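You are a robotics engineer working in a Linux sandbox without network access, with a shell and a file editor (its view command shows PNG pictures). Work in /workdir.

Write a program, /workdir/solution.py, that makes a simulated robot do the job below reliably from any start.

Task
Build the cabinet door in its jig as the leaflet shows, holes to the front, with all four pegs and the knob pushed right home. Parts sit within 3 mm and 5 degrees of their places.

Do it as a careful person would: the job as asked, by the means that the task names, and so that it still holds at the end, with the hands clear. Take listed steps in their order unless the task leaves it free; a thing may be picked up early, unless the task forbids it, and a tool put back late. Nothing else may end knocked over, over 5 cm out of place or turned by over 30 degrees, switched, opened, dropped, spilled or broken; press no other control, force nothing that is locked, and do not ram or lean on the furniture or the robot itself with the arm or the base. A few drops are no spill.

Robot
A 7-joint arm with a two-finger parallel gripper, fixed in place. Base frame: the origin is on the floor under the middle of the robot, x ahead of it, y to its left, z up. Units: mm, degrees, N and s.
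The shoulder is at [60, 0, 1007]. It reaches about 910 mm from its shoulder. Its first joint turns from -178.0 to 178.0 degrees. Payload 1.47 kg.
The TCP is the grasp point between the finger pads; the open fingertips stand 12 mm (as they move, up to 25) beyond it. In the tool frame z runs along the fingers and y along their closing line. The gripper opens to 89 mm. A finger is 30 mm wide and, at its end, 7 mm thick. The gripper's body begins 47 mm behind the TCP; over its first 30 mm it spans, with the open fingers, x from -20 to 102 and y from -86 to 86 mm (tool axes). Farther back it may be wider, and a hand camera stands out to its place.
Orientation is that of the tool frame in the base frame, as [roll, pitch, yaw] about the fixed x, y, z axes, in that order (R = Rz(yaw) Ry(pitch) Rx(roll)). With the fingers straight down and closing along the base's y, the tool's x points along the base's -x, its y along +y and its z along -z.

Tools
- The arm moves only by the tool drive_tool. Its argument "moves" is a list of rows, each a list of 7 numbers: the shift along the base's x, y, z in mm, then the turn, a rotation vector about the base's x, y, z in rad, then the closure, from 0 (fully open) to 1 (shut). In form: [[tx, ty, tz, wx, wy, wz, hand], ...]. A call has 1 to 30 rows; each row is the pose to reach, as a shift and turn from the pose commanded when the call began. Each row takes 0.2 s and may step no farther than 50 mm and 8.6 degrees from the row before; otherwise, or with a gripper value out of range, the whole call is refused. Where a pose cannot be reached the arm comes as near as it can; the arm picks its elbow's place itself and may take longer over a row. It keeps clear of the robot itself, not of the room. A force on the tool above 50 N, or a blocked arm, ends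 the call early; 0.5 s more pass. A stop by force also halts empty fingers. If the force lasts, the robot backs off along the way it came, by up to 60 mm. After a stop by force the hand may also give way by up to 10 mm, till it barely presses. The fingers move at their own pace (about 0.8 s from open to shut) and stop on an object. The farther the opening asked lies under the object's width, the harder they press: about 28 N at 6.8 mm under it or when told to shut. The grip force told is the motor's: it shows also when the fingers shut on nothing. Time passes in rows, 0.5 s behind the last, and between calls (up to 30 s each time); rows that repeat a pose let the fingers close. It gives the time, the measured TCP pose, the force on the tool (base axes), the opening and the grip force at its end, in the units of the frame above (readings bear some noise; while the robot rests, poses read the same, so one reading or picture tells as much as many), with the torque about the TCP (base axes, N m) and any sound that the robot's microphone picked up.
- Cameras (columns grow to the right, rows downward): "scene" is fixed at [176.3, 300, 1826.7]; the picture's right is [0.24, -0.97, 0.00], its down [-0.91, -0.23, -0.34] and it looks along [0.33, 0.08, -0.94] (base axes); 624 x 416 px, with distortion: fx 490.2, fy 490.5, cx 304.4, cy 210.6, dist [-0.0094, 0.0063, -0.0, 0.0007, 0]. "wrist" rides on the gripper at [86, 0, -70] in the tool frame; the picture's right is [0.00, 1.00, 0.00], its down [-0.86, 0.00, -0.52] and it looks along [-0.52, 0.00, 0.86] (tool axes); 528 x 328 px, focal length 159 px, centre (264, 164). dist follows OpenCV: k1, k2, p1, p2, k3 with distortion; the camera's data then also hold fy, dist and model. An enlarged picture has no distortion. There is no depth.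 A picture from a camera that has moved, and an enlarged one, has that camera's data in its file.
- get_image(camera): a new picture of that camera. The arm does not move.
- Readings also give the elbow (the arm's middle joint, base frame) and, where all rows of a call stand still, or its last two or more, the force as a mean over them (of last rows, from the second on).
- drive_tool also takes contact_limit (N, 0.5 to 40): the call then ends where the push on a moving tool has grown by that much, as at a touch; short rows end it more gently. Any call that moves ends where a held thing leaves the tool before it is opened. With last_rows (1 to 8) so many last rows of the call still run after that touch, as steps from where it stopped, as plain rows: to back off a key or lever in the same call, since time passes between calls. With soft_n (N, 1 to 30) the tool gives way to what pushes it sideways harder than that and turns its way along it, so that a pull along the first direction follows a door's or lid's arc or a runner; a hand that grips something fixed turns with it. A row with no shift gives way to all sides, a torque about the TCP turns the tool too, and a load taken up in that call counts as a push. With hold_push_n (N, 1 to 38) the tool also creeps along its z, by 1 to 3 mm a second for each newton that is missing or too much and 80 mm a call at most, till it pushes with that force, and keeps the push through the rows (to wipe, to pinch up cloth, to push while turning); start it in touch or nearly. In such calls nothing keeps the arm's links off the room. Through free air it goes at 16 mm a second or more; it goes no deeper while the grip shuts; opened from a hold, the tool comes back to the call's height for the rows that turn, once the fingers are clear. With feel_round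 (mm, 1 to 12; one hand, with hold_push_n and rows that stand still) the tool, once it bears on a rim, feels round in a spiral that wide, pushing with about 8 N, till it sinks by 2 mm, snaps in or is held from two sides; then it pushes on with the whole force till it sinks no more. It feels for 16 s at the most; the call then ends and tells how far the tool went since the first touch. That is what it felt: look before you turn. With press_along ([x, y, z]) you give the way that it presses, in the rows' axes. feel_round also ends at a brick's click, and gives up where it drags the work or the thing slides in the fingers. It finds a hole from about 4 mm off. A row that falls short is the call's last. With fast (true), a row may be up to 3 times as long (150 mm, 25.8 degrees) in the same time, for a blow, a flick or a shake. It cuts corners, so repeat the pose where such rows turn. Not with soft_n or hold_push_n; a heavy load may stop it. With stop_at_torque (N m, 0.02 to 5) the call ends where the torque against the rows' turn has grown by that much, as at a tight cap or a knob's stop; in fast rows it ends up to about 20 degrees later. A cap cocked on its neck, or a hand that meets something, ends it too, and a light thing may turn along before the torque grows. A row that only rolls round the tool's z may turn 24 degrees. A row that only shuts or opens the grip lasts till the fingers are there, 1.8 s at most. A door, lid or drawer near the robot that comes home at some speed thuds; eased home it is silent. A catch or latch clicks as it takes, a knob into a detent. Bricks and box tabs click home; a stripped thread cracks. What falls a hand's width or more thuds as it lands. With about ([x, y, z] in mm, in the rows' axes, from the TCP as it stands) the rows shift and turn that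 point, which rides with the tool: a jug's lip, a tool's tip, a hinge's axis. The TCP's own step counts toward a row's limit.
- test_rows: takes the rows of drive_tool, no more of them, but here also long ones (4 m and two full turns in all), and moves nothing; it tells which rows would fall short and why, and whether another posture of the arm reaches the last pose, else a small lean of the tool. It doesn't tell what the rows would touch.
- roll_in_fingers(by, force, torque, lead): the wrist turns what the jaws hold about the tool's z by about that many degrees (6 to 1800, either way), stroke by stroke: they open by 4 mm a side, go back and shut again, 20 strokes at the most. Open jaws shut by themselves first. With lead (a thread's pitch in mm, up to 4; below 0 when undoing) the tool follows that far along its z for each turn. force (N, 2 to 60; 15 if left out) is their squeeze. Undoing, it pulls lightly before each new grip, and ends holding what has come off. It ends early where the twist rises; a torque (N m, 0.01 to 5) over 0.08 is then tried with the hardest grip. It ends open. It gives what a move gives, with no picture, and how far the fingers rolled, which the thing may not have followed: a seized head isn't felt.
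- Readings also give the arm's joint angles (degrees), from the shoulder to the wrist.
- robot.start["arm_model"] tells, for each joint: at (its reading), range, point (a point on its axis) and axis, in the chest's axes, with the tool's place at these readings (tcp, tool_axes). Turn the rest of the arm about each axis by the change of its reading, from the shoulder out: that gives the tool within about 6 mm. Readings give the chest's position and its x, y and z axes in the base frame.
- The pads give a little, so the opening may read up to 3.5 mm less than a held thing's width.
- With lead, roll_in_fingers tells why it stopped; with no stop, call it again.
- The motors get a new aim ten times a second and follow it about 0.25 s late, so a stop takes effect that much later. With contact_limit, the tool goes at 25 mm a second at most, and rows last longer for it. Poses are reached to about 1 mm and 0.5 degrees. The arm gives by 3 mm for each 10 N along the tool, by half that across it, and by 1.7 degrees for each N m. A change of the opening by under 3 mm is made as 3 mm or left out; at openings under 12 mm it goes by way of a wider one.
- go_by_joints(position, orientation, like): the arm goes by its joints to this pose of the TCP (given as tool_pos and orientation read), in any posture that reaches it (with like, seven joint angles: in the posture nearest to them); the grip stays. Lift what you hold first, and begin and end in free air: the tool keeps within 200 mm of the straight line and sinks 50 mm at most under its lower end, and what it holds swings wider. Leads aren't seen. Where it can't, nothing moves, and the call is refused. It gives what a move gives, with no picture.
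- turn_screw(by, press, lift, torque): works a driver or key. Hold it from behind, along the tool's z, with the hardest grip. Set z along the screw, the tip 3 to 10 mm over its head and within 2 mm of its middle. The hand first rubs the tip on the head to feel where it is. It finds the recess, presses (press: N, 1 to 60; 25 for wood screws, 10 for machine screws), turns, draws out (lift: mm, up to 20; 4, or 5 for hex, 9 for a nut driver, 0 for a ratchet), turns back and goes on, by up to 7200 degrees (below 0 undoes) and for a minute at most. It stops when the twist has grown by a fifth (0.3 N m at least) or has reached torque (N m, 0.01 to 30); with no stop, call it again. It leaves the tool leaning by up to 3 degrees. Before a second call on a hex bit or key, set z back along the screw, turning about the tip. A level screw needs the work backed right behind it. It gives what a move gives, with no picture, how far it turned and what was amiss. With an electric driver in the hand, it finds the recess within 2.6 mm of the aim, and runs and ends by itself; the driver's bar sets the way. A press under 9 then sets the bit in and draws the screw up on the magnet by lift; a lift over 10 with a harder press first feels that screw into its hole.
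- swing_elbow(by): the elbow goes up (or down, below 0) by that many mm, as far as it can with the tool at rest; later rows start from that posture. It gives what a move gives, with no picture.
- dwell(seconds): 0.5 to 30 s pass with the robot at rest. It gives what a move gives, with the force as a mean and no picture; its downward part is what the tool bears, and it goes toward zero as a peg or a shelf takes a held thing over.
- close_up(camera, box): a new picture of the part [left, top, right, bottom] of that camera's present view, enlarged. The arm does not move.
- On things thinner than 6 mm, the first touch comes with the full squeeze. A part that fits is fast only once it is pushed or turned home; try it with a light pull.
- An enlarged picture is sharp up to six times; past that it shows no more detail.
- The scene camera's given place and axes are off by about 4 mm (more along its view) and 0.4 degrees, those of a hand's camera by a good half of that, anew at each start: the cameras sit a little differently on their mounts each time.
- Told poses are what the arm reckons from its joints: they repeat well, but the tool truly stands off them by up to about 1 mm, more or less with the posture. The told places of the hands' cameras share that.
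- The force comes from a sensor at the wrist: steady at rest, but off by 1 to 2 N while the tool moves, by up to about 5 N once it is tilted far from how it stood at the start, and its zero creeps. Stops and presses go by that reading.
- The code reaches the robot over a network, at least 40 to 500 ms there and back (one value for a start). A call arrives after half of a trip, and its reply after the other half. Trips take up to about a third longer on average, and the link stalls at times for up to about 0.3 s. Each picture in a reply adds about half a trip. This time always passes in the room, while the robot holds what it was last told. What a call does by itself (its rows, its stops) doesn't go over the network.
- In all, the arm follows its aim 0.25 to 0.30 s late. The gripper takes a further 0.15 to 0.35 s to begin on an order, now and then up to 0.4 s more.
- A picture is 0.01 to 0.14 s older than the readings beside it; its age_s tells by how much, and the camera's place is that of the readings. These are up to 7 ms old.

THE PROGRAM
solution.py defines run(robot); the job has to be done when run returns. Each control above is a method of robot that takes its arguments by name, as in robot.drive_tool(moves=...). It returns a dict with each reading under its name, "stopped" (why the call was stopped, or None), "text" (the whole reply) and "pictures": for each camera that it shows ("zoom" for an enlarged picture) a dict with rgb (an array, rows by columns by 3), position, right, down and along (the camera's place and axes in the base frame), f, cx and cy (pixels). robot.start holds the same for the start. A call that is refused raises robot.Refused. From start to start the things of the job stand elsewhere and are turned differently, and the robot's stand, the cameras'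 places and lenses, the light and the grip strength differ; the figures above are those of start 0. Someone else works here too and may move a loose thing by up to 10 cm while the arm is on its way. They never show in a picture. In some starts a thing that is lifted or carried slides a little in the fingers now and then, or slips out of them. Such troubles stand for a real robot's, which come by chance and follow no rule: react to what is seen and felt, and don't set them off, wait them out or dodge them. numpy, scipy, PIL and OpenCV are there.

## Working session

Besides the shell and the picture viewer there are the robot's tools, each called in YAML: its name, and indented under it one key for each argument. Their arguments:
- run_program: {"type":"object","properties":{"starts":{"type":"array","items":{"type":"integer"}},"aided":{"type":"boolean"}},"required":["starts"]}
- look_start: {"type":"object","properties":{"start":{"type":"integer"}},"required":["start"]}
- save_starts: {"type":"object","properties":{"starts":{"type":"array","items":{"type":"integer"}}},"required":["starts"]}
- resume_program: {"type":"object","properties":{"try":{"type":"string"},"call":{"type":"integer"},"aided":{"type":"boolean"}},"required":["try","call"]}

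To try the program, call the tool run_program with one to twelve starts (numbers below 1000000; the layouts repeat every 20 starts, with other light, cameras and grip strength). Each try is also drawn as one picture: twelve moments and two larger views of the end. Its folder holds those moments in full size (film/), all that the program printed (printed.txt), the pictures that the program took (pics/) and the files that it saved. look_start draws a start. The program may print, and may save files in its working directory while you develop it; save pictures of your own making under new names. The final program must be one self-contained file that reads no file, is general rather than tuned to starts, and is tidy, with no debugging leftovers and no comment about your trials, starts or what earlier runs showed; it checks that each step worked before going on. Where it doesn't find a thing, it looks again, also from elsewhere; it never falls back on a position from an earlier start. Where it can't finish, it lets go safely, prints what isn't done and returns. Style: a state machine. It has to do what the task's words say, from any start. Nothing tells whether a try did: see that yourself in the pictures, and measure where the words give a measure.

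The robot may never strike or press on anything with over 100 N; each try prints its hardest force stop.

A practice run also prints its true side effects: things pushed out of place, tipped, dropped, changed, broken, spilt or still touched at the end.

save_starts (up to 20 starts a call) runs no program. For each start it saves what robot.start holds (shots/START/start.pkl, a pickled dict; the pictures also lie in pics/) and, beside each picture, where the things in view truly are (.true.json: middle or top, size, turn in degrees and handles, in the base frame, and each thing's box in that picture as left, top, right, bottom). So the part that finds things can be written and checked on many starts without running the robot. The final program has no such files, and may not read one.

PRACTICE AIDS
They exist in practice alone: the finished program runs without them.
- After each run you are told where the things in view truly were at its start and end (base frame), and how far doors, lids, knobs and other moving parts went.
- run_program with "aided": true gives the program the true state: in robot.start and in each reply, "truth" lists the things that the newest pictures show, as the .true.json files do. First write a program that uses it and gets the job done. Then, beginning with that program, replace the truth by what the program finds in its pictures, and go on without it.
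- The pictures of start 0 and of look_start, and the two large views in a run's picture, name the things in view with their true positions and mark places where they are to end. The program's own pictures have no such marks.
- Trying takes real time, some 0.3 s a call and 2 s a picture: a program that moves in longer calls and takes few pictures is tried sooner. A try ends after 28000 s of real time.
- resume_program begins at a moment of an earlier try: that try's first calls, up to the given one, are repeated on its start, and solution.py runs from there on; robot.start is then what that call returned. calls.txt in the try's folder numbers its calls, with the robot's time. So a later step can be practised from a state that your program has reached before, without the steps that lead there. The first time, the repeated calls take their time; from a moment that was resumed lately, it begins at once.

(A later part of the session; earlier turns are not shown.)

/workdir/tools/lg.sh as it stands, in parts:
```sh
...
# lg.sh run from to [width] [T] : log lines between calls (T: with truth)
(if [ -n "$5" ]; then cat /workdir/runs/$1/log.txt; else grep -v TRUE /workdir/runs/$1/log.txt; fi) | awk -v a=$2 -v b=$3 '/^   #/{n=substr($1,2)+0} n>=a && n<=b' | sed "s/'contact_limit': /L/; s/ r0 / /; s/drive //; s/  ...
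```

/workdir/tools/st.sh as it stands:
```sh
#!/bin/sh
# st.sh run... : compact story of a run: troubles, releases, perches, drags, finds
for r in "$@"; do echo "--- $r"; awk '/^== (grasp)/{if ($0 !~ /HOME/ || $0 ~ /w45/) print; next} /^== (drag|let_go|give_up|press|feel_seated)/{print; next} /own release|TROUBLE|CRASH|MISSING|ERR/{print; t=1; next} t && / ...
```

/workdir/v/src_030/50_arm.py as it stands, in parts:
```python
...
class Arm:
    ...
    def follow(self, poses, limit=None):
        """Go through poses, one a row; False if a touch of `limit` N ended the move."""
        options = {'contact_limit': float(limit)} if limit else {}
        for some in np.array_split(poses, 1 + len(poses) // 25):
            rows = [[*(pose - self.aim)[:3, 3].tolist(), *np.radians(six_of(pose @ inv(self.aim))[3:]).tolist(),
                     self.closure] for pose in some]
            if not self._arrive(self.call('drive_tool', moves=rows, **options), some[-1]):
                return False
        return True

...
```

run_program:
  starts: [221,222,223,227,224,226,228,229]
  aided: true

```text
start 221: the program ran to its end; ended at 707 s after 349 calls; force stops 0; side effects: none; picture: runs/032_start221/film.png
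truly, at the start (base frame, mm): hinge stile middle [439.0, 244.0, 762.0], turned -46.0 degrees; knob stile middle [407.0, 179.0, 762.0], turned -46.0 degrees; end rail middle [247.0, 382.0, 829.0], turned -45.0 degrees; middle rail middle [304.0, 438.0, 829.0], turned -45.0 degrees; end rail middle [361.0, 495.0, 829.0], turned 135.0 degrees; door panel middle [672.0, 92.0, 808.0], turned -45.0 degrees; door panel middle [721.0, 142.0, 808.0], turned -45.0 degrees; square peg middle [561.0, 69.0, 766.0], turned -40.0 degrees; square peg middle [590.0, 39.0, 766.0], turned -45.0 degrees; square peg middle [619.0, 11.0, 766.0], turned -45.0 degrees; square peg middle [647.0, -18.0, 766.0], turned -45.0 degrees; wooden knob middle [739.0, -82.0, 760.0], turned -42.0 degrees
truly, at the end (base frame, mm): hinge stile middle [520.0, 308.0, 802.0], turned -45.0 degrees; knob stile middle [520.0, 309.0, 957.0], turned -45.0 degrees; middle rail middle [520.0, 309.0, 880.0], turned -45.0 degrees; end rail middle [610.0, 218.0, 880.0], turned 135.0 degrees; door panel middle [565.0, 263.0, 879.0], turned 135.0 degrees; door panel middle [474.0, 355.0, 879.0], turned -45.0 degrees; square peg middle [561.0, 69.0, 766.0], turned -40.0 degrees; square peg middle [590.0, 39.0, 766.0], turned -45.0 degrees; square peg middle [619.0, 11.0, 766.0], turned -45.0 degrees; square peg middle [647.0, -18.0, 766.0], turned -45.0 degrees; wooden knob middle [739.0, -82.0, 760.0], turned -42.0 degrees
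carry: the part has left the fingers
carry: own release

start 222: the program ran to its end; ended at 500 s after 284 calls; force stops 0; side effects: none; picture: runs/032_start222/film.png
truly, at the start (base frame, mm): hinge stile middle [379.0, 268.0, 762.0], turned -47.0 degrees; knob stile middle [296.0, 252.0, 762.0], turned -46.0 degrees; end rail middle [141.0, 417.0, 829.0], turned -45.0 degrees; middle rail middle [198.0, 474.0, 829.0], turned -45.0 degrees; end rail middle [254.0, 530.0, 829.0], turned 135.0 degrees; door panel middle [566.0, 127.0, 808.0], turned -45.0 degrees; door panel middle [615.0, 177.0, 808.0], turned -45.0 degrees; square peg middle [462.0, 100.0, 766.0], turned -52.0 degrees; square peg middle [489.0, 69.0, 766.0], turned -40.0 degrees; square peg middle [517.0, 37.0, 766.0], turned -40.0 degrees; square peg middle [541.0, 23.0, 766.0], turned -47.0 degrees; wooden knob middle [614.0, -63.0, 760.0], turned -64.0 degrees
truly, at the end (base frame, mm): hinge stile middle [414.0, 344.0, 802.0], turned -45.0 degrees; knob stile middle [414.0, 344.0, 957.0], turned -45.0 degrees; middle rail middle [414.0, 344.0, 880.0], turned -45.0 degrees; end rail middle [504.0, 254.0, 880.0], turned 135.0 degrees; door panel middle [459.0, 298.0, 879.0], turned -45.0 degrees; square peg middle [462.0, 100.0, 766.0], turned -52.0 degrees; square peg middle [489.0, 69.0, 766.0], turned -40.0 degrees; square peg middle [517.0, 37.0, 766.0], turned -40.0 degrees; square peg middle [541.0, 23.0, 766.0], turned -47.0 degrees; wooden knob middle [614.0, -63.0, 760.0], turned -64.0 degrees
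carry: own release

start 223: the program ran to its end; ended at 551 s after 281 calls; force stops 0; side effects: none; picture: runs/032_start223/film.png
truly, at the start (base frame, mm): hinge stile middle [433.0, 281.0, 762.0], turned -42.0 degrees; knob stile middle [371.0, 244.0, 762.0], turned -45.0 degrees; end rail middle [212.0, 417.0, 829.0], turned -45.0 degrees; middle rail middle [269.0, 474.0, 829.0], turned -45.0 degrees; end rail middle [325.0, 530.0, 829.0], turned 135.0 degrees; door panel middle [636.0, 127.0, 808.0], turned -45.0 degrees; door panel middle [686.0, 177.0, 808.0], turned -45.0 degrees; square peg middle [526.0, 104.0, 766.0], turned -39.0 degrees; square peg middle [566.0, 61.0, 766.0], turned -46.0 degrees; square peg middle [583.0, 46.0, 766.0], turned -45.0 degrees; square peg middle [612.0, 18.0, 766.0], turned -45.0 degrees; wooden knob middle [649.0, -20.0, 772.0], turned -45.0 degrees
truly, at the end (base frame, mm): hinge stile middle [485.0, 343.0, 802.0], turned -45.0 degrees; knob stile middle [371.0, 244.0, 762.0], turned -45.0 degrees; end rail middle [395.0, 434.0, 880.0], turned -45.0 degrees; middle rail middle [485.0, 344.0, 880.0], turned -45.0 degrees; end rail middle [575.0, 253.0, 880.0], turned 135.0 degrees; door panel middle [465.0, 284.0, 788.0], turned -134.0 degrees; door panel middle [440.0, 389.0, 879.0], turned -45.0 degrees; square peg middle [526.0, 104.0, 766.0], turned -39.0 degrees; square peg middle [566.0, 61.0, 766.0], turned -46.0 degrees; square peg middle [583.0, 46.0, 766.0], turned -45.0 degrees; square peg middle [612.0, 18.0, 766.0], turned -45.0 degrees; wooden knob middle [649.0, -20.0, 772.0], turned -45.0 degrees
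carry: the part has left the fingers
Not done: right panel, knob stile, lower left peg, lower right peg, upper left peg, upper right peg, knob

start 227: the program ran to its end; ended at 479 s after 264 calls; force stops 0; side effects: none; picture: runs/032_start227/film.png
truly, at the start (base frame, mm): hinge stile middle [414.0, 295.0, 762.0], turned -43.0 degrees; knob stile middle [356.0, 277.0, 762.0], turned -42.0 degrees; end rail middle [177.0, 453.0, 829.0], turned -45.0 degrees; middle rail middle [233.0, 509.0, 829.0], turned -45.0 degrees; end rail middle [290.0, 566.0, 829.0], turned 135.0 degrees; door panel middle [601.0, 163.0, 808.0], turned -45.0 degrees; door panel middle [650.0, 212.0, 808.0], turned -45.0 degrees; square peg middle [501.0, 129.0, 766.0], turned -41.0 degrees; square peg middle [521.0, 108.0, 766.0], turned -41.0 degrees; square peg middle [548.0, 81.0, 766.0], turned -45.0 degrees; square peg middle [576.0, 53.0, 766.0], turned -45.0 degrees; wooden knob middle [680.0, -44.0, 751.0], turned 29.0 degrees
truly, at the end (base frame, mm): hinge stile middle [450.0, 378.0, 802.0], turned -45.0 degrees; knob stile middle [450.0, 378.0, 957.0], turned -45.0 degrees; end rail middle [359.0, 469.0, 880.0], turned -44.0 degrees; end rail middle [540.0, 288.0, 880.0], turned 135.0 degrees; door panel middle [495.0, 334.0, 879.0], turned -45.0 degrees; door panel middle [404.0, 424.0, 879.0], turned -45.0 degrees; square peg middle [501.0, 129.0, 766.0], turned -41.0 degrees; square peg middle [521.0, 108.0, 766.0], turned -41.0 degrees; square peg middle [548.0, 81.0, 766.0], turned -45.0 degrees; square peg middle [576.0, 53.0, 766.0], turned -45.0 degrees; wooden knob middle [680.0, -44.0, 751.0], turned 29.0 degrees
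carry: own release

start 224: the program ran to its end; ended at 645 s after 352 calls; force stops 0; side effects: none; picture: runs/032_start224/film.png
truly, at the start (base frame, mm): hinge stile middle [505.0, 274.0, 762.0], turned -40.0 degrees; knob stile middle [440.0, 229.0, 762.0], turned -44.0 degrees; end rail middle [283.0, 417.0, 829.0], turned -45.0 degrees; middle rail middle [339.0, 474.0, 829.0], turned -45.0 degrees; end rail middle [396.0, 530.0, 829.0], turned 135.0 degrees; door panel middle [707.0, 127.0, 808.0], turned -45.0 degrees; door panel middle [757.0, 177.0, 808.0], turned -45.0 degrees; square peg middle [604.0, 103.0, 766.0], turned -47.0 degrees; square peg middle [634.0, 72.0, 766.0], turned -46.0 degrees; square peg middle [659.0, 43.0, 766.0], turned -48.0 degrees; square peg middle [681.0, 12.0, 766.0], turned -44.0 degrees; wooden knob middle [720.0, -20.0, 772.0], turned -45.0 degrees
truly, at the end (base frame, mm): hinge stile middle [555.0, 343.0, 802.0], turned -45.0 degrees; knob stile middle [556.0, 343.0, 957.0], turned -45.0 degrees; end rail middle [466.0, 433.0, 880.0], turned -45.0 degrees; middle rail middle [556.0, 343.0, 880.0], turned -46.0 degrees; end rail middle [646.0, 253.0, 880.0], turned 135.0 degrees; door panel middle [601.0, 298.0, 879.0], turned 135.0 degrees; door panel middle [511.0, 388.0, 879.0], turned -45.0 degrees; square peg middle [604.0, 103.0, 766.0], turned -47.0 degrees; square peg middle [634.0, 72.0, 766.0], turned -46.0 degrees; square peg middle [659.0, 43.0, 766.0], turned -48.0 degrees; square peg middle [681.0, 12.0, 766.0], turned -44.0 degrees; wooden knob middle [720.0, -20.0, 772.0], turned -45.0 degrees
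carry: own release
grasp: the fingers met something

start 226: the program ran to its end; ended at 698 s after 345 calls; force stops 0; side effects: none; picture: runs/032_start226/film.png
truly, at the start (base frame, mm): hinge stile middle [328.0, 322.0, 762.0], turned -43.0 degrees; knob stile middle [258.0, 271.0, 762.0], turned -58.0 degrees; end rail middle [106.0, 453.0, 829.0], turned -45.0 degrees; middle rail middle [163.0, 509.0, 829.0], turned -45.0 degrees; end rail middle [219.0, 566.0, 829.0], turned 135.0 degrees; door panel middle [530.0, 163.0, 808.0], turned -45.0 degrees; door panel middle [580.0, 212.0, 808.0], turned -45.0 degrees; square peg middle [428.0, 136.0, 766.0], turned -53.0 degrees; square peg middle [452.0, 104.0, 766.0], turned -44.0 degrees; square peg middle [488.0, 75.0, 766.0], turned -44.0 degrees; square peg middle [506.0, 53.0, 766.0], turned -45.0 degrees; wooden knob middle [538.0, -22.0, 751.0], turned -176.0 degrees
truly, at the end (base frame, mm): hinge stile middle [379.0, 379.0, 802.0], turned -45.0 degrees; knob stile middle [379.0, 379.0, 957.0], turned -45.0 degrees; end rail middle [289.0, 469.0, 880.0], turned -45.0 degrees; middle rail middle [378.0, 379.0, 880.0], turned -45.0 degrees; end rail middle [468.0, 289.0, 880.0], turned 136.0 degrees; door panel middle [423.0, 333.0, 879.0], turned -45.0 degrees; door panel middle [334.0, 424.0, 879.0], turned -45.0 degrees; wooden knob middle [538.0, -22.0, 751.0], turned -176.0 degrees; leaflet middle [784.0, 425.0, 873.0], turned -52.0 degrees
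carry: own release
carry: the right panel is not seen in the fingers
carry: the right panel is not seen in the fingers
grasp: the part has left the fingers

start 228: the program ran to its end; ended at 596 s after 279 calls; force stops 0; side effects: none; picture: runs/032_start228/film.png
truly, at the start (base frame, mm): hinge stile middle [380.0, 312.0, 762.0], turned -53.0 degrees; knob stile middle [320.0, 278.0, 762.0], turned -42.0 degrees; end rail middle [177.0, 453.0, 829.0], turned -45.0 degrees; middle rail middle [233.0, 509.0, 829.0], turned -45.0 degrees; end rail middle [290.0, 566.0, 829.0], turned 135.0 degrees; door panel middle [601.0, 163.0, 808.0], turned -45.0 degrees; door panel middle [650.0, 212.0, 808.0], turned -45.0 degrees; square peg middle [489.0, 145.0, 766.0], turned -46.0 degrees; square peg middle [508.0, 124.0, 766.0], turned -49.0 degrees; square peg middle [541.0, 91.0, 766.0], turned -41.0 degrees; square peg middle [576.0, 53.0, 766.0], turned -45.0 degrees; wooden knob middle [614.0, 16.0, 772.0], turned -45.0 degrees
truly, at the end (base frame, mm): hinge stile middle [449.0, 379.0, 802.0], turned -45.0 degrees; knob stile middle [449.0, 379.0, 957.0], turned -45.0 degrees; end rail middle [359.0, 470.0, 880.0], turned -45.0 degrees; middle rail middle [449.0, 379.0, 880.0], turned -45.0 degrees; end rail middle [539.0, 288.0, 880.0], turned 135.0 degrees; door panel middle [494.0, 334.0, 879.0], turned -45.0 degrees; door panel middle [403.0, 425.0, 879.0], turned -45.0 degrees; square peg middle [489.0, 145.0, 766.0], turned -46.0 degrees; square peg middle [508.0, 124.0, 766.0], turned -49.0 degrees; square peg middle [541.0, 91.0, 766.0], turned -41.0 degrees; square peg middle [576.0, 53.0, 766.0], turned -45.0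 degrees; wooden knob middle [614.0, 16.0, 772.0], turned -45.0 degrees
carry: the part has left the fingers
carry: own release

start 229: the program ran to its end; ended at 525 s after 271 calls; force stops 0; side effects: none; picture: runs/032_start229/film.png
truly, at the start (base frame, mm): hinge stile middle [388.0, 302.0, 762.0], turned -46.0 degrees; knob stile middle [394.0, 234.0, 762.0], turned -45.0 degrees; end rail middle [212.0, 417.0, 829.0], turned -45.0 degrees; middle rail middle [269.0, 474.0, 829.0], turned -45.0 degrees; end rail middle [325.0, 530.0, 829.0], turned 135.0 degrees; door panel middle [636.0, 127.0, 808.0], turned -45.0 degrees; door panel middle [686.0, 177.0, 808.0], turned -45.0 degrees; square peg middle [525.0, 110.0, 766.0], turned -67.0 degrees; square peg middle [559.0, 65.0, 766.0], turned -48.0 degrees; square peg middle [591.0, 39.0, 766.0], turned -41.0 degrees; square peg middle [612.0, 18.0, 766.0], turned -45.0 degrees; wooden knob middle [688.0, -80.0, 751.0], turned 138.0 degrees
truly, at the end (base frame, mm): hinge stile middle [485.0, 343.0, 802.0], turned -45.0 degrees; knob stile middle [394.0, 234.0, 762.0], turned -45.0 degrees; end rail middle [395.0, 433.0, 880.0], turned -45.0 degrees; middle rail middle [485.0, 343.0, 880.0], turned -46.0 degrees; end rail middle [575.0, 252.0, 880.0], turned 135.0 degrees; door panel middle [743.0, 249.0, 760.0], turned -26.0 degrees; door panel middle [713.0, 210.0, 763.0], turned -44.0 degrees; square peg middle [525.0, 110.0, 766.0], turned -67.0 degrees; square peg middle [559.0, 65.0, 766.0], turned -48.0 degrees; square peg middle [591.0, 39.0, 766.0], turned -41.0 degrees; square peg middle [612.0, 18.0, 766.0], turned -45.0 degrees; wooden knob middle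 [688.0, -80.0, 751.0], turned 138.0 degrees
carry: own release
grasp: the left panel does not come up in the fingers as it should
Not done: left panel, right panel, knob stile, lower left peg, lower right peg, upper left peg, upper right peg, knob
```

```bash
cd /workdir; W=170 sh tools/st.sh 032_start223 032_start229 032_start226 032_start224 | awk '!s[$0]++' | grep -v "let_go\|found PEG\|found KNOB \|kept KNOB" | head -90
```

```text
--- 032_start223
!! TROUBLE the part has left the fingers
 TRUE door panel [28.3 -55.5 48.] y91 t90
 M019 stock 7  MISSING ['PANEL']
 TRUE door panel [260.1 25.4 69.] y0 t90
 M024 stock 6  MISSING ['PANEL']
 M025 stock 6  MISSING ['PANEL']
 M026 stock 6  MISSING ['PANEL']
 M027 stock 6  MISSING ['PANEL']
 M028 stock 6  MISSING ['PANEL']
== give_up right panel cpu 164 
--- 032_start229
 M002 confirm True 48/ 52 48/ 41 71/ 51/ 41 49/ 55 HINGE_STILE at [-27.5 -95.4 29.] d [11.3 1.9 5.8] [6.2 -0.4 -0.1] ERR [11.9 1.1 7.]
 TRUE hinge stile [-38.7 -94.4 23.] y-2 t96
 M003 sight 0.74 HINGE_STILE at [1. -51. 105.4] d [0.7 0.2 -3.2] [-0. 0.6 -0.] ERR [12.2 0.2 2.4] host [-0.2 0.1 -0. -0. -0. 0.] proud 42.9
 TRUE hinge stile [-12. 0.5 107.] y0 t90
 M004 sight 0.69 HINGE_STILE at [-0.3 0.1 109.2] d [-0.2 -0.3 -0.3] [0. 0. 0.1] ERR [11.7 -0.4 2.2] host [-0.3 0. 0.3 0.1 -0. -0.] proud 46.4
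 TRUE hinge stile [-12. 0.5 81.] y0 t90
 M005 sight 0.71 HINGE_STILE at [-1.2 -50.2 117.1] d [1.8 -0.1 -3.3] [-0. 2.9 -0.2] ERR [13.5 -1.2 0.1] host [0. -0.2 -0.3 0. -0. -0.] proud 54.9
 TRUE hinge stile [-13.5 0.4 109.] y0 t90
** own release of left panel at [195. -45. 202.] 2 15
 found PANEL 0.33 [260. 28. 70. -4. 0. -0.] err [0.3 -1.1 1.6]
 found PANEL 0.45 [228. -10. 77. 143. 1. -4.] err [0.6 -1.4 0.5]
== grasp left panel cpu 73 grip w6 c47 gap 50 [-0.06 -0.04 -1.] perch
 TRUE door panel [229.1 -11. 79.] y-2 t59
!! TROUBLE the left panel does not come up in the fingers as it should
 TRUE door panel [225.6 -8.8 88.] y0 t85
== give_up left panel cpu 173 
--- 032_start226
** own release of left panel at [66. -47. 267.] 5 14
 TRUE door panel [36.6 -92.2 25.] y-5 t20
 found PANEL 0.48 [38. -93. 24. 7. 102. 144.] err [1. -0.8 -0.7]
== grasp right panel cpu 82 grip w6 c74 gap 50 [-0.61 -0.01 -0.79] perch
 M025 sight 0.29 PANEL at [239.5 -45.6 103.] d [-20.9 0.2 -20.5] [-0.3 49.5 0.4] ERR [0. 9. -16.] host [-0.7 -0.1 -0.1 -0.2 0. 0.] proud 34.8
!! TROUBLE the right panel is not seen in the fingers
 TRUE door panel [239.4 16.1 119.] y11 t89
 M026 sight 0.27 PANEL at [251. 24.8 124.5] d [-9.3 0.3 0.4] [0.1 31.5 0.3] ERR [11.5 8.7 5.5] host [-0.8 -0.3 0. -0.2 0. -0.] proud 55.8
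 TRUE door panel [214.7 -28.4 203.] y10 t89
 found KNOB_STILE 0.64 [-11. -166. 22. 0. 0. -12.] err [-0.2 -0.5 0.3]
 found PANEL 0.46 [-10. -67. 37. -55. -3. 7.] err [1.1 -0.2 -0.2]
 M028 confirm True 56/ 0 56/ 0 45/ 0 38/ 0 0/ PANEL at [-9.4 -68.4 37.2] d [1.1 -1.5 0.4] [-0.3 -0.3 -0.2] ERR [2.1 -1.6 0.2]
== grasp right panel cpu 132 grip w6 c84 gap 50 [0.56 0.22 -0.8] perch
 TRUE door panel [-3.8 -70.3 37.] y7 t35
 found PANEL 0.51 [26. -88. 26. 109. -6. -10.] err [0.4 -0.4 0.1]
== grasp right panel cpu 155 grip w6 c57 gap 32 [-0.77 -0.06 -0.63] perch
 TRUE door panel [22.4 -89.4 27.] y-10 t23
--- 032_start224
 M008 sight 0.55 END_RAIL at [-128.4 0. 156.2] d [-0.1 0.6 -18.3] [-0. -0.1 0.1] ERR [0.3 0.2 -17.8] host [-0.1 -0. 0.2 0.4 0. -0.] proud 16.0
 TRUE end rail [-128. -0.8 193.] y0 t90
 M009 sight 0.50 END_RAIL at [-127.5 -1.2 180.] d [0.3 0. 4.5] [0. 0.1 0.3] ERR [0.5 -0.4 -13.] host [-0.1 -0. 0. 0.4 0. -0.1] proud 40.0
 TRUE end rail [-128. -0.8 188.] y0 t90
** own release of left panel at [-64. -50. 333.] 11 14
 TRUE door panel [-66.3 -38.1 57.] y0 t65
 found PANEL 0.52 [-66. -37. 57. 0. -175. 40.] err [-0. 0.6 0.4]
 M025 sight 0.56 PANEL at [-63.4 -0.2 143.3] d [0.2 -0.2 2.7] [0.1 0.1 0.1] ERR [0.3 -0.3 4.3] host [0.3 -0.3 0.5 -0. 0. -0.1] proud 3.3
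== grasp right panel cpu 81 grip w6 c57 gap 26 [-0.82 0.51 -0.26] perch
!! TROUBLE the fingers met something
 M028 confirm True 57/ 60/ 58/ 54/ 40/ PANEL at [-64.5 -39.9 56.9] d [0.4 -0.8 -0.3] [0.1 0.1 0.] ERR [2.5 -1. -0.1]
== grasp right panel cpu 98 grip w6 c57 gap 32 [-0.71 0.33 -0.62] perch
 TRUE door panel [-71.3 -40.2 58.] y-5 t67
 M031 confirm True 0/ 34/ 27 0/ 0/ 9/ PANEL at [-254.9 -127.6 39.5] d [-9.4 -13.5 -20.3] [28.3 -1.6 -7.3] ERR [-6.4 -6.8 2.5]
== grasp right panel cpu 110 grip w6 c47 gap 50 [0.82 -0.04 -0.57] perch
 TRUE door panel [-245.7 -120.7 40.] y-94 t176
 M035 confirm False 16/ 6 21/ 26/ 28/ 22/ PANEL at [259.7 -44.2 68.8] d [0. 0. 0.] [0. 0. 0.] ERR [-0.7 -3. 0.8]
 found PANEL 0.42 [261. -42. 70. -3. 0. 0.] ERR [0.7 -0.5 2.4]
 TRUE door panel [260.4 -41.2 104.] y-180 t94
```

```bash
cd /workdir && grep -n "HINGE_STILE" runs/032_start229/log.txt | sed 's/  */ /g' | cut -c1-210; python3 - <<'E'
import cv2, numpy as np
a=cv2.imread('runs/032_start229/m002.jpg'); b=cv2.imread('runs/032_start229/m003.jpg')
print(a.shape,b.shape)
w=b.shape[1]
cv2.imwrite('v/x.jpg',np.vstack([np.pad(a,((0,0),(0,w-a.shape[1]),(0,0))),b]))
E
```

```text
58: found HINGE_STILE 0.52 [-39. -97. 23. 0. 0. -1.] err [ 0.5 -0.8 1.2]
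67: M002 confirm True 48/ 52 48/ 41 71/ 51/ 41 49/ 55 HINGE_STILE at [-27.5 -95.4 29. ] d [11.3 1.9 5.8] [ 6.2 -0.4 -0.1] ERR [11.9 1.1 7. ]
81: M003 sight 0.74 HINGE_STILE at [ 1. -51. 105.4] d [ 0.7 0.2 -3.2] [-0. 0.6 -0. ] ERR [12.2 0.2 2.4] host [-0.2 0.1 -0. -0. -0. 0. ] proud 42.9
85: M004 sight 0.69 HINGE_STILE at [ -0.3 0.1 109.2] d [-0.2 -0.3 -0.3] [0. 0. 0.1] ERR [11.7 -0.4 2.2] host [-0.3 0. 0.3 0.1 -0. -0. ] proud 46.4
131: M005 sight 0.71 HINGE_STILE at [ -1.2 -50.2 117.1] d [ 1.8 -0.1 -3.3] [-0. 2.9 -0.2] ERR [13.5 -1.2 0.1] host [ 0. -0.2 -0.3 0. -0. -0. ] proud 54.9
135: M006 sight 0.79 HINGE_STILE at [-13.2 -0.1 109.5] d [-12.7 0.7 0.6] [-0. 0.1 0. ] err [ 0.3 -0.5 0.5] host [-0.4 -0.2 0.4 0.2 -0. -0. ] proud 46.6
139: M007 sight 0.77 HINGE_STILE at [ -0.3 -1.1 109.5] d [-0.1 -0.5 -0. ] [ 0.1 -0. 0. ] err [ 0.4 -0.1 -0.5] host [-0.2 -0.1 0.3 0.1 -0. -0. ] proud 46.7
151: M008 sight 0.71 HINGE_STILE at [-0. 0.3 63. ] d [0.1 0.5 0.2] [ 0.1 -0.1 -0.1] err [ 0. -0.9 1. ] host [-0.1 0.1 0.2 0.1 -0. -0. ] proud 0.3
(328, 528, 3) (414, 1152, 3)
```

View /workdir/v/x.jpg

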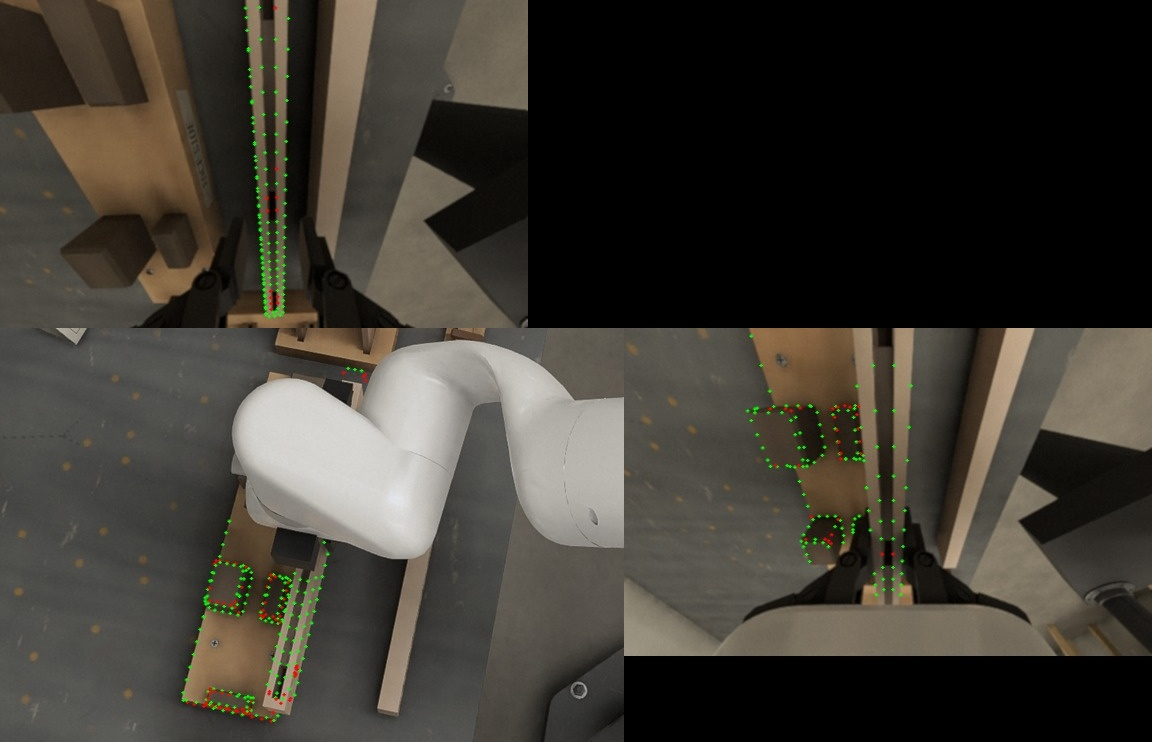

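```bash
cd /workdir && f(){ sed -n "$2,$3p" runs/$1/log.txt | sed "s/'contact_limit': /L/; s/ r0 / /; s/drive //; s/  */ /g; s/\[ /[/g; s/ \]/]/g; s/stopped in row/row/; s/; the commanded pose is now.*//" | cut -c1-170; }; n=$(grep -n "c47 gap 50" runs/032_start229/log.txt | cut -d: -f1); f 032_start229 $n $((n+32)) | grep -v "TRUE \(square\|wooden\|end\|middle\|hinge\|knob\)"; grep "TRUE door panel" runs/032_start229/log.txt | tail -2; python3 - <<'E'
import cv2, numpy as np,glob
a=cv2.imread(sorted(glob.glob('runs/032_start229/m*.jpg'))[-3]); b=cv2.imread('runs/032_start223/m024.jpg')
cv2.imwrite('v/x.jpg',cv2.resize(np.vstack([a[:330,:2112],b[:330,:2112]]),None,fx=.7,fy=.7))
E
```

```text
== grasp left panel cpu 73 grip w6 c47 gap 50 [-0.06 -0.04 -1.] perch
 #195 t321 n1 [0.1 0.6 0.3] r1 -> [202.9 19. 192.7] F [0 0 -1] gap 50.2 
 #196 t324 n3 [-3.6 -2.3 -59.8] {L8.0} -> [199.3 17. 132.8] F [0 0 -1] gap 50.2 
 #197 t330 n1 [0. 0. 0.] -> [199.5 18. 135.3] F [0 1 2] gap 23.6 
 TRUE door panel [229.1 -11. 79.] y-2 t59
 TRUE door panel [259.4 26.6 70.] y0 t90
 #198 t332 n2 [0.6 -23.7 30.] {L15.0} -> [200. -6.9 162.6] F [0 0 -2] gap 12.2 
 TRUE door panel [231.2 -11.7 95.] y-1 t88
 TRUE door panel [259.5 -5.9 97.] y-1 t88
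!! TROUBLE the left panel does not come up in the fingers as it should
== recover left panel cpu 73 
 #199 t333 n1 [0. 0. 0.] -> [200. -6.9 162.8] F [0 0 -1] gap 24.7 
 TRUE door panel [225.6 -8.8 88.] y0 t85
 TRUE door panel [253.1 -2.4 88.] y0 t85
 #200 t336 n3 [3. 1.9 49.9] {L25.0} -> [202.6 -4.7 213.4] F [0 0 0] gap 24.7 
 TRUE door panel [248.6 117.8 20.] y19 t16
 TRUE door panel [255.1 69. 23.] y1 t19
== let_go left panel cpu 73 
== look_around left panel cpu 73 
 #201 t337 n3 [-0. -0. 50.] -> [203. -5.4 262.5] F [0 0 -1] gap 24.7 
 #202 t341 n14 [-532.9 -55. 16.8] r4 -> [-330.9 -60.3 280.1] F [-1 0 0] gap 24.7 
 #203 t343 n1 [0. 0. 0.] -> [-329.9 -60. 280.1] F [0 0 -1] gap 88.9 
 #206 t348 n22 [230.1 120.1 40.] r150 -> [-100.4 60. 321.] F [0 0 0] gap 88.9 
 #207 t349 swing -> [-100.1 59.8 319.8] F [0 0 0] gap 88.9 [29 30 31 64 -15 89 -48]
 #210 t353 n13 [300. -20. 0.1] r90 -> [200.1 39.6 320.3] F [0 0 0] gap 88.9 
 #213 t356 n9 [-140. -189.9 -30.1] r60 -> [59.6 -150.1 289.7] F [-1 0 0] gap 88.9 
 #216 t360 n11 [380.1 20. -19.9] r30 -> [440.2 -130.3 269.8] F [0 -1 -1] gap 88.9 
 M024 stock 6 mounts [array([1.9, 1.6, -5.5, 0. , -0. , 0.3]), array([-1.6, -1.1, -4.5, -0.3, -0.2, -0.2])] MISSING ['PANEL']
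 found KNOB 0.35 [444. -154. 12. -45. 124. -4.] err [0.8 -0.9 0.5]
 found PEG 0.34 [194. -136. 26. 0. -1. -22.] err [0.6 -1.5 0.2]
== look_around left panel cpu 103 
 #221 t392 n10 [-330.1 10.1 40.1] r65 -> [110.1 -120.1 309.1] F [-1 0 0] gap 88.9 
 #225 t394 n5 [-40. 140. 10.3] r25 -> [71.6 20.2 320.3] F [0 -1 0] gap 88.9 
      TRUE door panel [248.6 117.8  20. ] y19 t16
      TRUE door panel [255.1  69.   23. ] y1 t19
```

View /workdir/v/x.jpg

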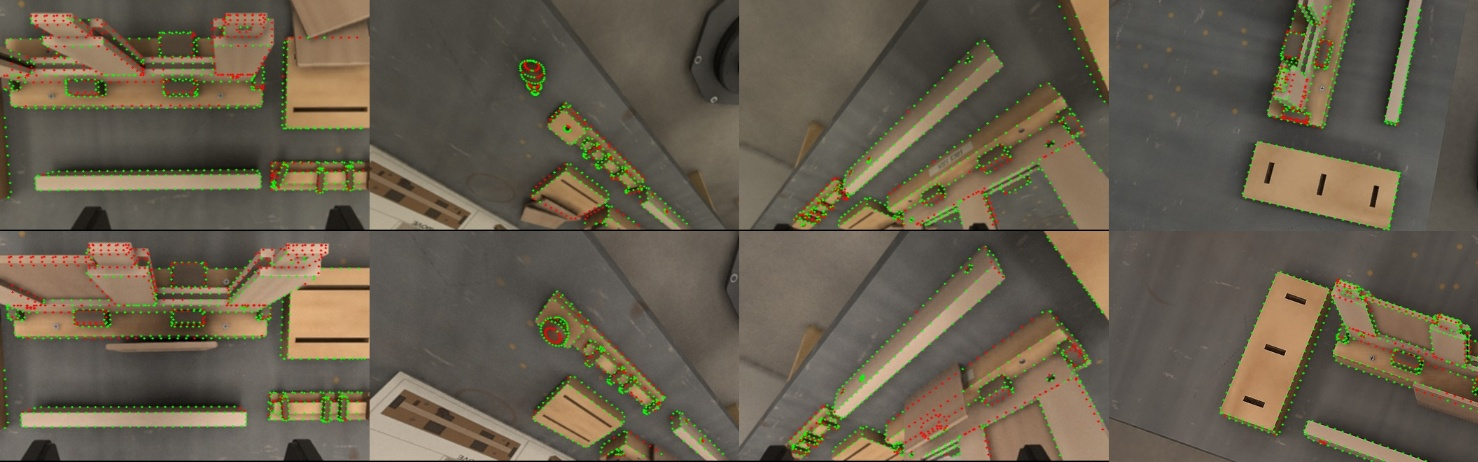

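```bash
cd /workdir && cat tools/data.py; ls data | head -30; ls tools; cat src/30_fit.py | sed -n 1,110p
```

```text
import pickle, glob, sys, time
sys.path.insert(0,'/workdir/tools')
from mont import mont
for f in sorted(glob.glob('/workdir/src/*.py'))+['/workdir/dev/draw.py']:
    exec(compile(open(f).read(),f,'exec'))
np.set_printoptions(precision=2,suppress=True,linewidth=160)
def load(s,run='006'):
    return pickle.load(open(f'/workdir/runs/{run}_start{s}/log.pkl','rb'))
STARTS=[1,6,7,8,10,12,14,17]
import json
def pics(run):
    out=[]
    for f in sorted(glob.glob(f'/workdir/runs/{run}/pics/*_zoom.json')):
        j=json.load(open(f)); j['rgb']=cv2.imread(f[:-4]+'png')[...,::-1]; out.append(j)
    return out
def record(run):
    out=[]
    for name in sorted(glob.glob(f'/workdir/runs/{run}/rec*.pkl')):
        f=open(name,'rb')
        try:
            while True: out.append(pickle.load(f))
        except EOFError: pass
    return out
class EndOfRecord(BaseException): pass
class Replay:
    class Refused(Exception): pass
    def __init__(self,run):
        r=record(run); self.start=r[0]; self.calls=r[1:]; self.k=0
    def __getattr__(self,name):
        def f(**a):
            if self.k>=len(self.calls): raise EndOfRecord()
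            c,_,reply=self.calls[self.k]; self.k+=1
            assert c==name,(self.k,c,name)
            return reply
        return f
class Tour(Replay):
    def __init__(self,f):
        r=pickle.load(open(f,'rb')); self.start=r[0]; self.calls=r[1:]; self.k=0
time.sleep=lambda s:None
held_026_start100.pkl
held_026_start116.pkl
held_026_start117.pkl
held_027_start100.pkl
held_027_start116.pkl
held_027_start117.pkl
held_027_start122.pkl
held_027_start123.pkl
held_027_start129.pkl
held_027_start132.pkl
held_027_start138.pkl
held_028_start140.pkl
held_028_start141.pkl
held_028_start144.pkl
held_028_start145.pkl
held_028_start146.pkl
held_028_start147.pkl
held_028_start148.pkl
held_028_start150.pkl
held_028_start151.pkl
held_029_start152.pkl
held_029_start153.pkl
held_029_start154.pkl
held_029_start155.pkl
held_029_start156.pkl
held_029_start157.pkl
held_029_start159.pkl
held_029_start162.pkl
held_029_start163.pkl
tour_026_start100.pkl
data.py
drops.py
ed.py
fake.py
fakeall.sh
fallen.py
flat.py
grab.py
grab_tour.py
held.py
heldall.sh
heldp.py
hp.sh
joints.py
knob.py
lg.sh
limbs.py
looks.py
mem.py
mksights.py
mont.py
moved.py
one_sight.py
panelreach.py
pegs.py
pushes.py
replay.py
shapefit.py
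slides.py
smoke.py
st.sh
test_find.py
test_sight.py
test_survey.py
tri.py
why.py
# ---------------------------------------------------------------------------
# Measuring: fitting shapes to the edges in pictures
# ---------------------------------------------------------------------------

def doubt(mm, degrees, pivot=np.eye(4)):
    """The doubt about a pose: standard deviations along and about the axes of a pivot on it."""
    axes, lever = pivot[:3, :3], np.cross(pivot[:3, 3], pivot[:3, :3].T).T
    return np.block([[axes * mm, np.radians(lever * degrees)], [0 * axes, axes * degrees]])


class Mount:
    """What is learnt about a camera: how it sits off its told pose, and the tints that it gives to the bench."""

    def __init__(self, sees_arm):
        self.pose, self.grey, self.sees_arm = np.eye(4), np.zeros(3), sees_arm


class View:
    """A picture with its camera, and the hand as it stood then."""

    def __init__(self, picture, mount, hand=None):
        self.rgb = np.asarray(picture['rgb'])
        self.image = 100 * np.log(cv2.GaussianBlur(self.rgb.astype(np.float32), (0, 0), 0.7) + 25)
        self.told = frame(picture['right'], picture['down'], picture['along'], picture['position'])
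        self.mount, self.hand = mount, hand
        self.focal = np.array([picture['f'], picture.get('fy', picture['f'])])
        self.centre = np.array([picture['cx'], picture['cy']])
        self.size = np.array(self.rgb.shape[1::-1])
        slope = np.linalg.norm(np.gradient(cv2.blur(self.image, (1, 7))[::4], axis=1), axis=2)
        self.grain = max(0.4, float(np.median(slope)))

    @property
    def pose(self):
        return self.told @ self.mount.pose

    def tints(self):
        """The warmth, the redness and the brightness of each pixel."""
        smooth = cv2.GaussianBlur(self.rgb.astype(np.float32), (0, 0), 1.2)
        return 100 * np.log(smooth + 5) @ np.float32([[1, 1.2, 0], [0, -2, 0], [-1, 0.8, 1]])

    def veil(self):
        """One where the white arm is in the picture."""
        warmth, _, brightness = np.moveaxis(self.tints - self.mount.grey, 2, 0)
        white = np.uint8((warmth < 14) & (brightness > 22) & self.mount.sees_arm)
        return cv2.dilate(cv2.erode(white, np.ones((15, 15))), np.ones((21, 21)))

    def learn_grey(self):
        """Take the cooler half of the picture for the bench."""
        tints = self.tints.reshape(-1, 3)
        self.mount.grey = np.median(tints[tints[:, 0] < np.median(tints[:, 0])], axis=0)

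    def likeness(self, wood):
        """How much each pixel looks like a kind of wood, from 0 to 1."""
        tints = (self.tints - self.mount.grey)[..., :2]
        beyond = np.abs(tints - tints.clip(*wood.T)) / [6, 2.5]
        return (1 - beyond.max(axis=2)).clip(0, 1).astype(np.float32)

    def project(self, points):
        """Pixels (counted from the picture's corner) and depths of points."""
        local = apply(inv(self.pose), points)
        depth = np.maximum(local[..., 2], 1e-3)
        return local[..., :2] / depth[..., None] * self.focal + self.centre, depth

    def shows(self, points, things, border=6):
        pixels, depth = self.project(points)
        seen = (depth > 15) & np.all((pixels > border) & (pixels < self.size - border), axis=1)
        seen &= self.read(self.veil, pixels) == 0
        for thing in [*things, self.hand]:
            if seen.any():
                seen[seen] = thing.entry(self.pose[:3, 3], points[seen]) == 1
        return seen

    def read(self, image, pixels):
        """An image's values at these pixels; zero outside it."""
        count = pixels.size // 2
        grid = np.resize((pixels - 0.5).clip(-1e4, 1e4).astype(np.float32), (count // 1000 + 1, 1000, 2))
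        values = cv2.remap(image, grid, None, cv2.INTER_LINEAR).reshape(-1, *image.shape[2:])
        return values[:count].reshape(pixels.shape[:-1] + image.shape[2:])


class Trace:
    """The edges that a view shows within `reach` mm across each visible edge of a thing."""

    PEAKS = 6

    def __init__(self, view, thing, things, reach):
        self.view, self.thing = view, thing
        eye = apply(inv(thing.pose), view.pose[:3, 3])
        spacing = np.clip(5 * np.linalg.norm(eye) / view.focal[0], thing.shape.radius / 100, 8)
        marks, ways = thing.shape.marks(spacing, eye)
        seen = view.shows(apply(thing.pose, marks), [thing] + [t for t in things if t is not thing])
        self.marks, ways = marks[seen], ways[seen]
        self.count = len(self.marks)
        if not self.count:
            return
        self.pixels, depth = view.project(apply(thing.pose, self.marks))
        along = unit(view.project(apply(thing.pose, self.marks + 0.1 * ways))[0] - self.pixels)
        self.across = along[:, ::-1] * [1, -1]
        self.scale = view.focal[0] / depth                   # pixels a mm
        self.blur = np.hypot(0.45, 0.1 * self.scale)         # pixels by which a true edge may be off
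        self._find_peaks(along, np.clip(reach * self.scale, 3, 110))

    def _find_peaks(self, along, reach):
        steps = np.arange(-int(reach.max()) - 3, int(reach.max()) + 4)
        lines = self.pixels[:, None] + steps[:, None] * self.across[:, None]
        profile = np.mean([self.view.read(self.view.image, lines + k * along[:, None])
                           for k in (-3, -1.5, 0, 1.5, 3)], axis=0)
        slope = np.linalg.norm(np.gradient(profile, axis=1), axis=2)
```

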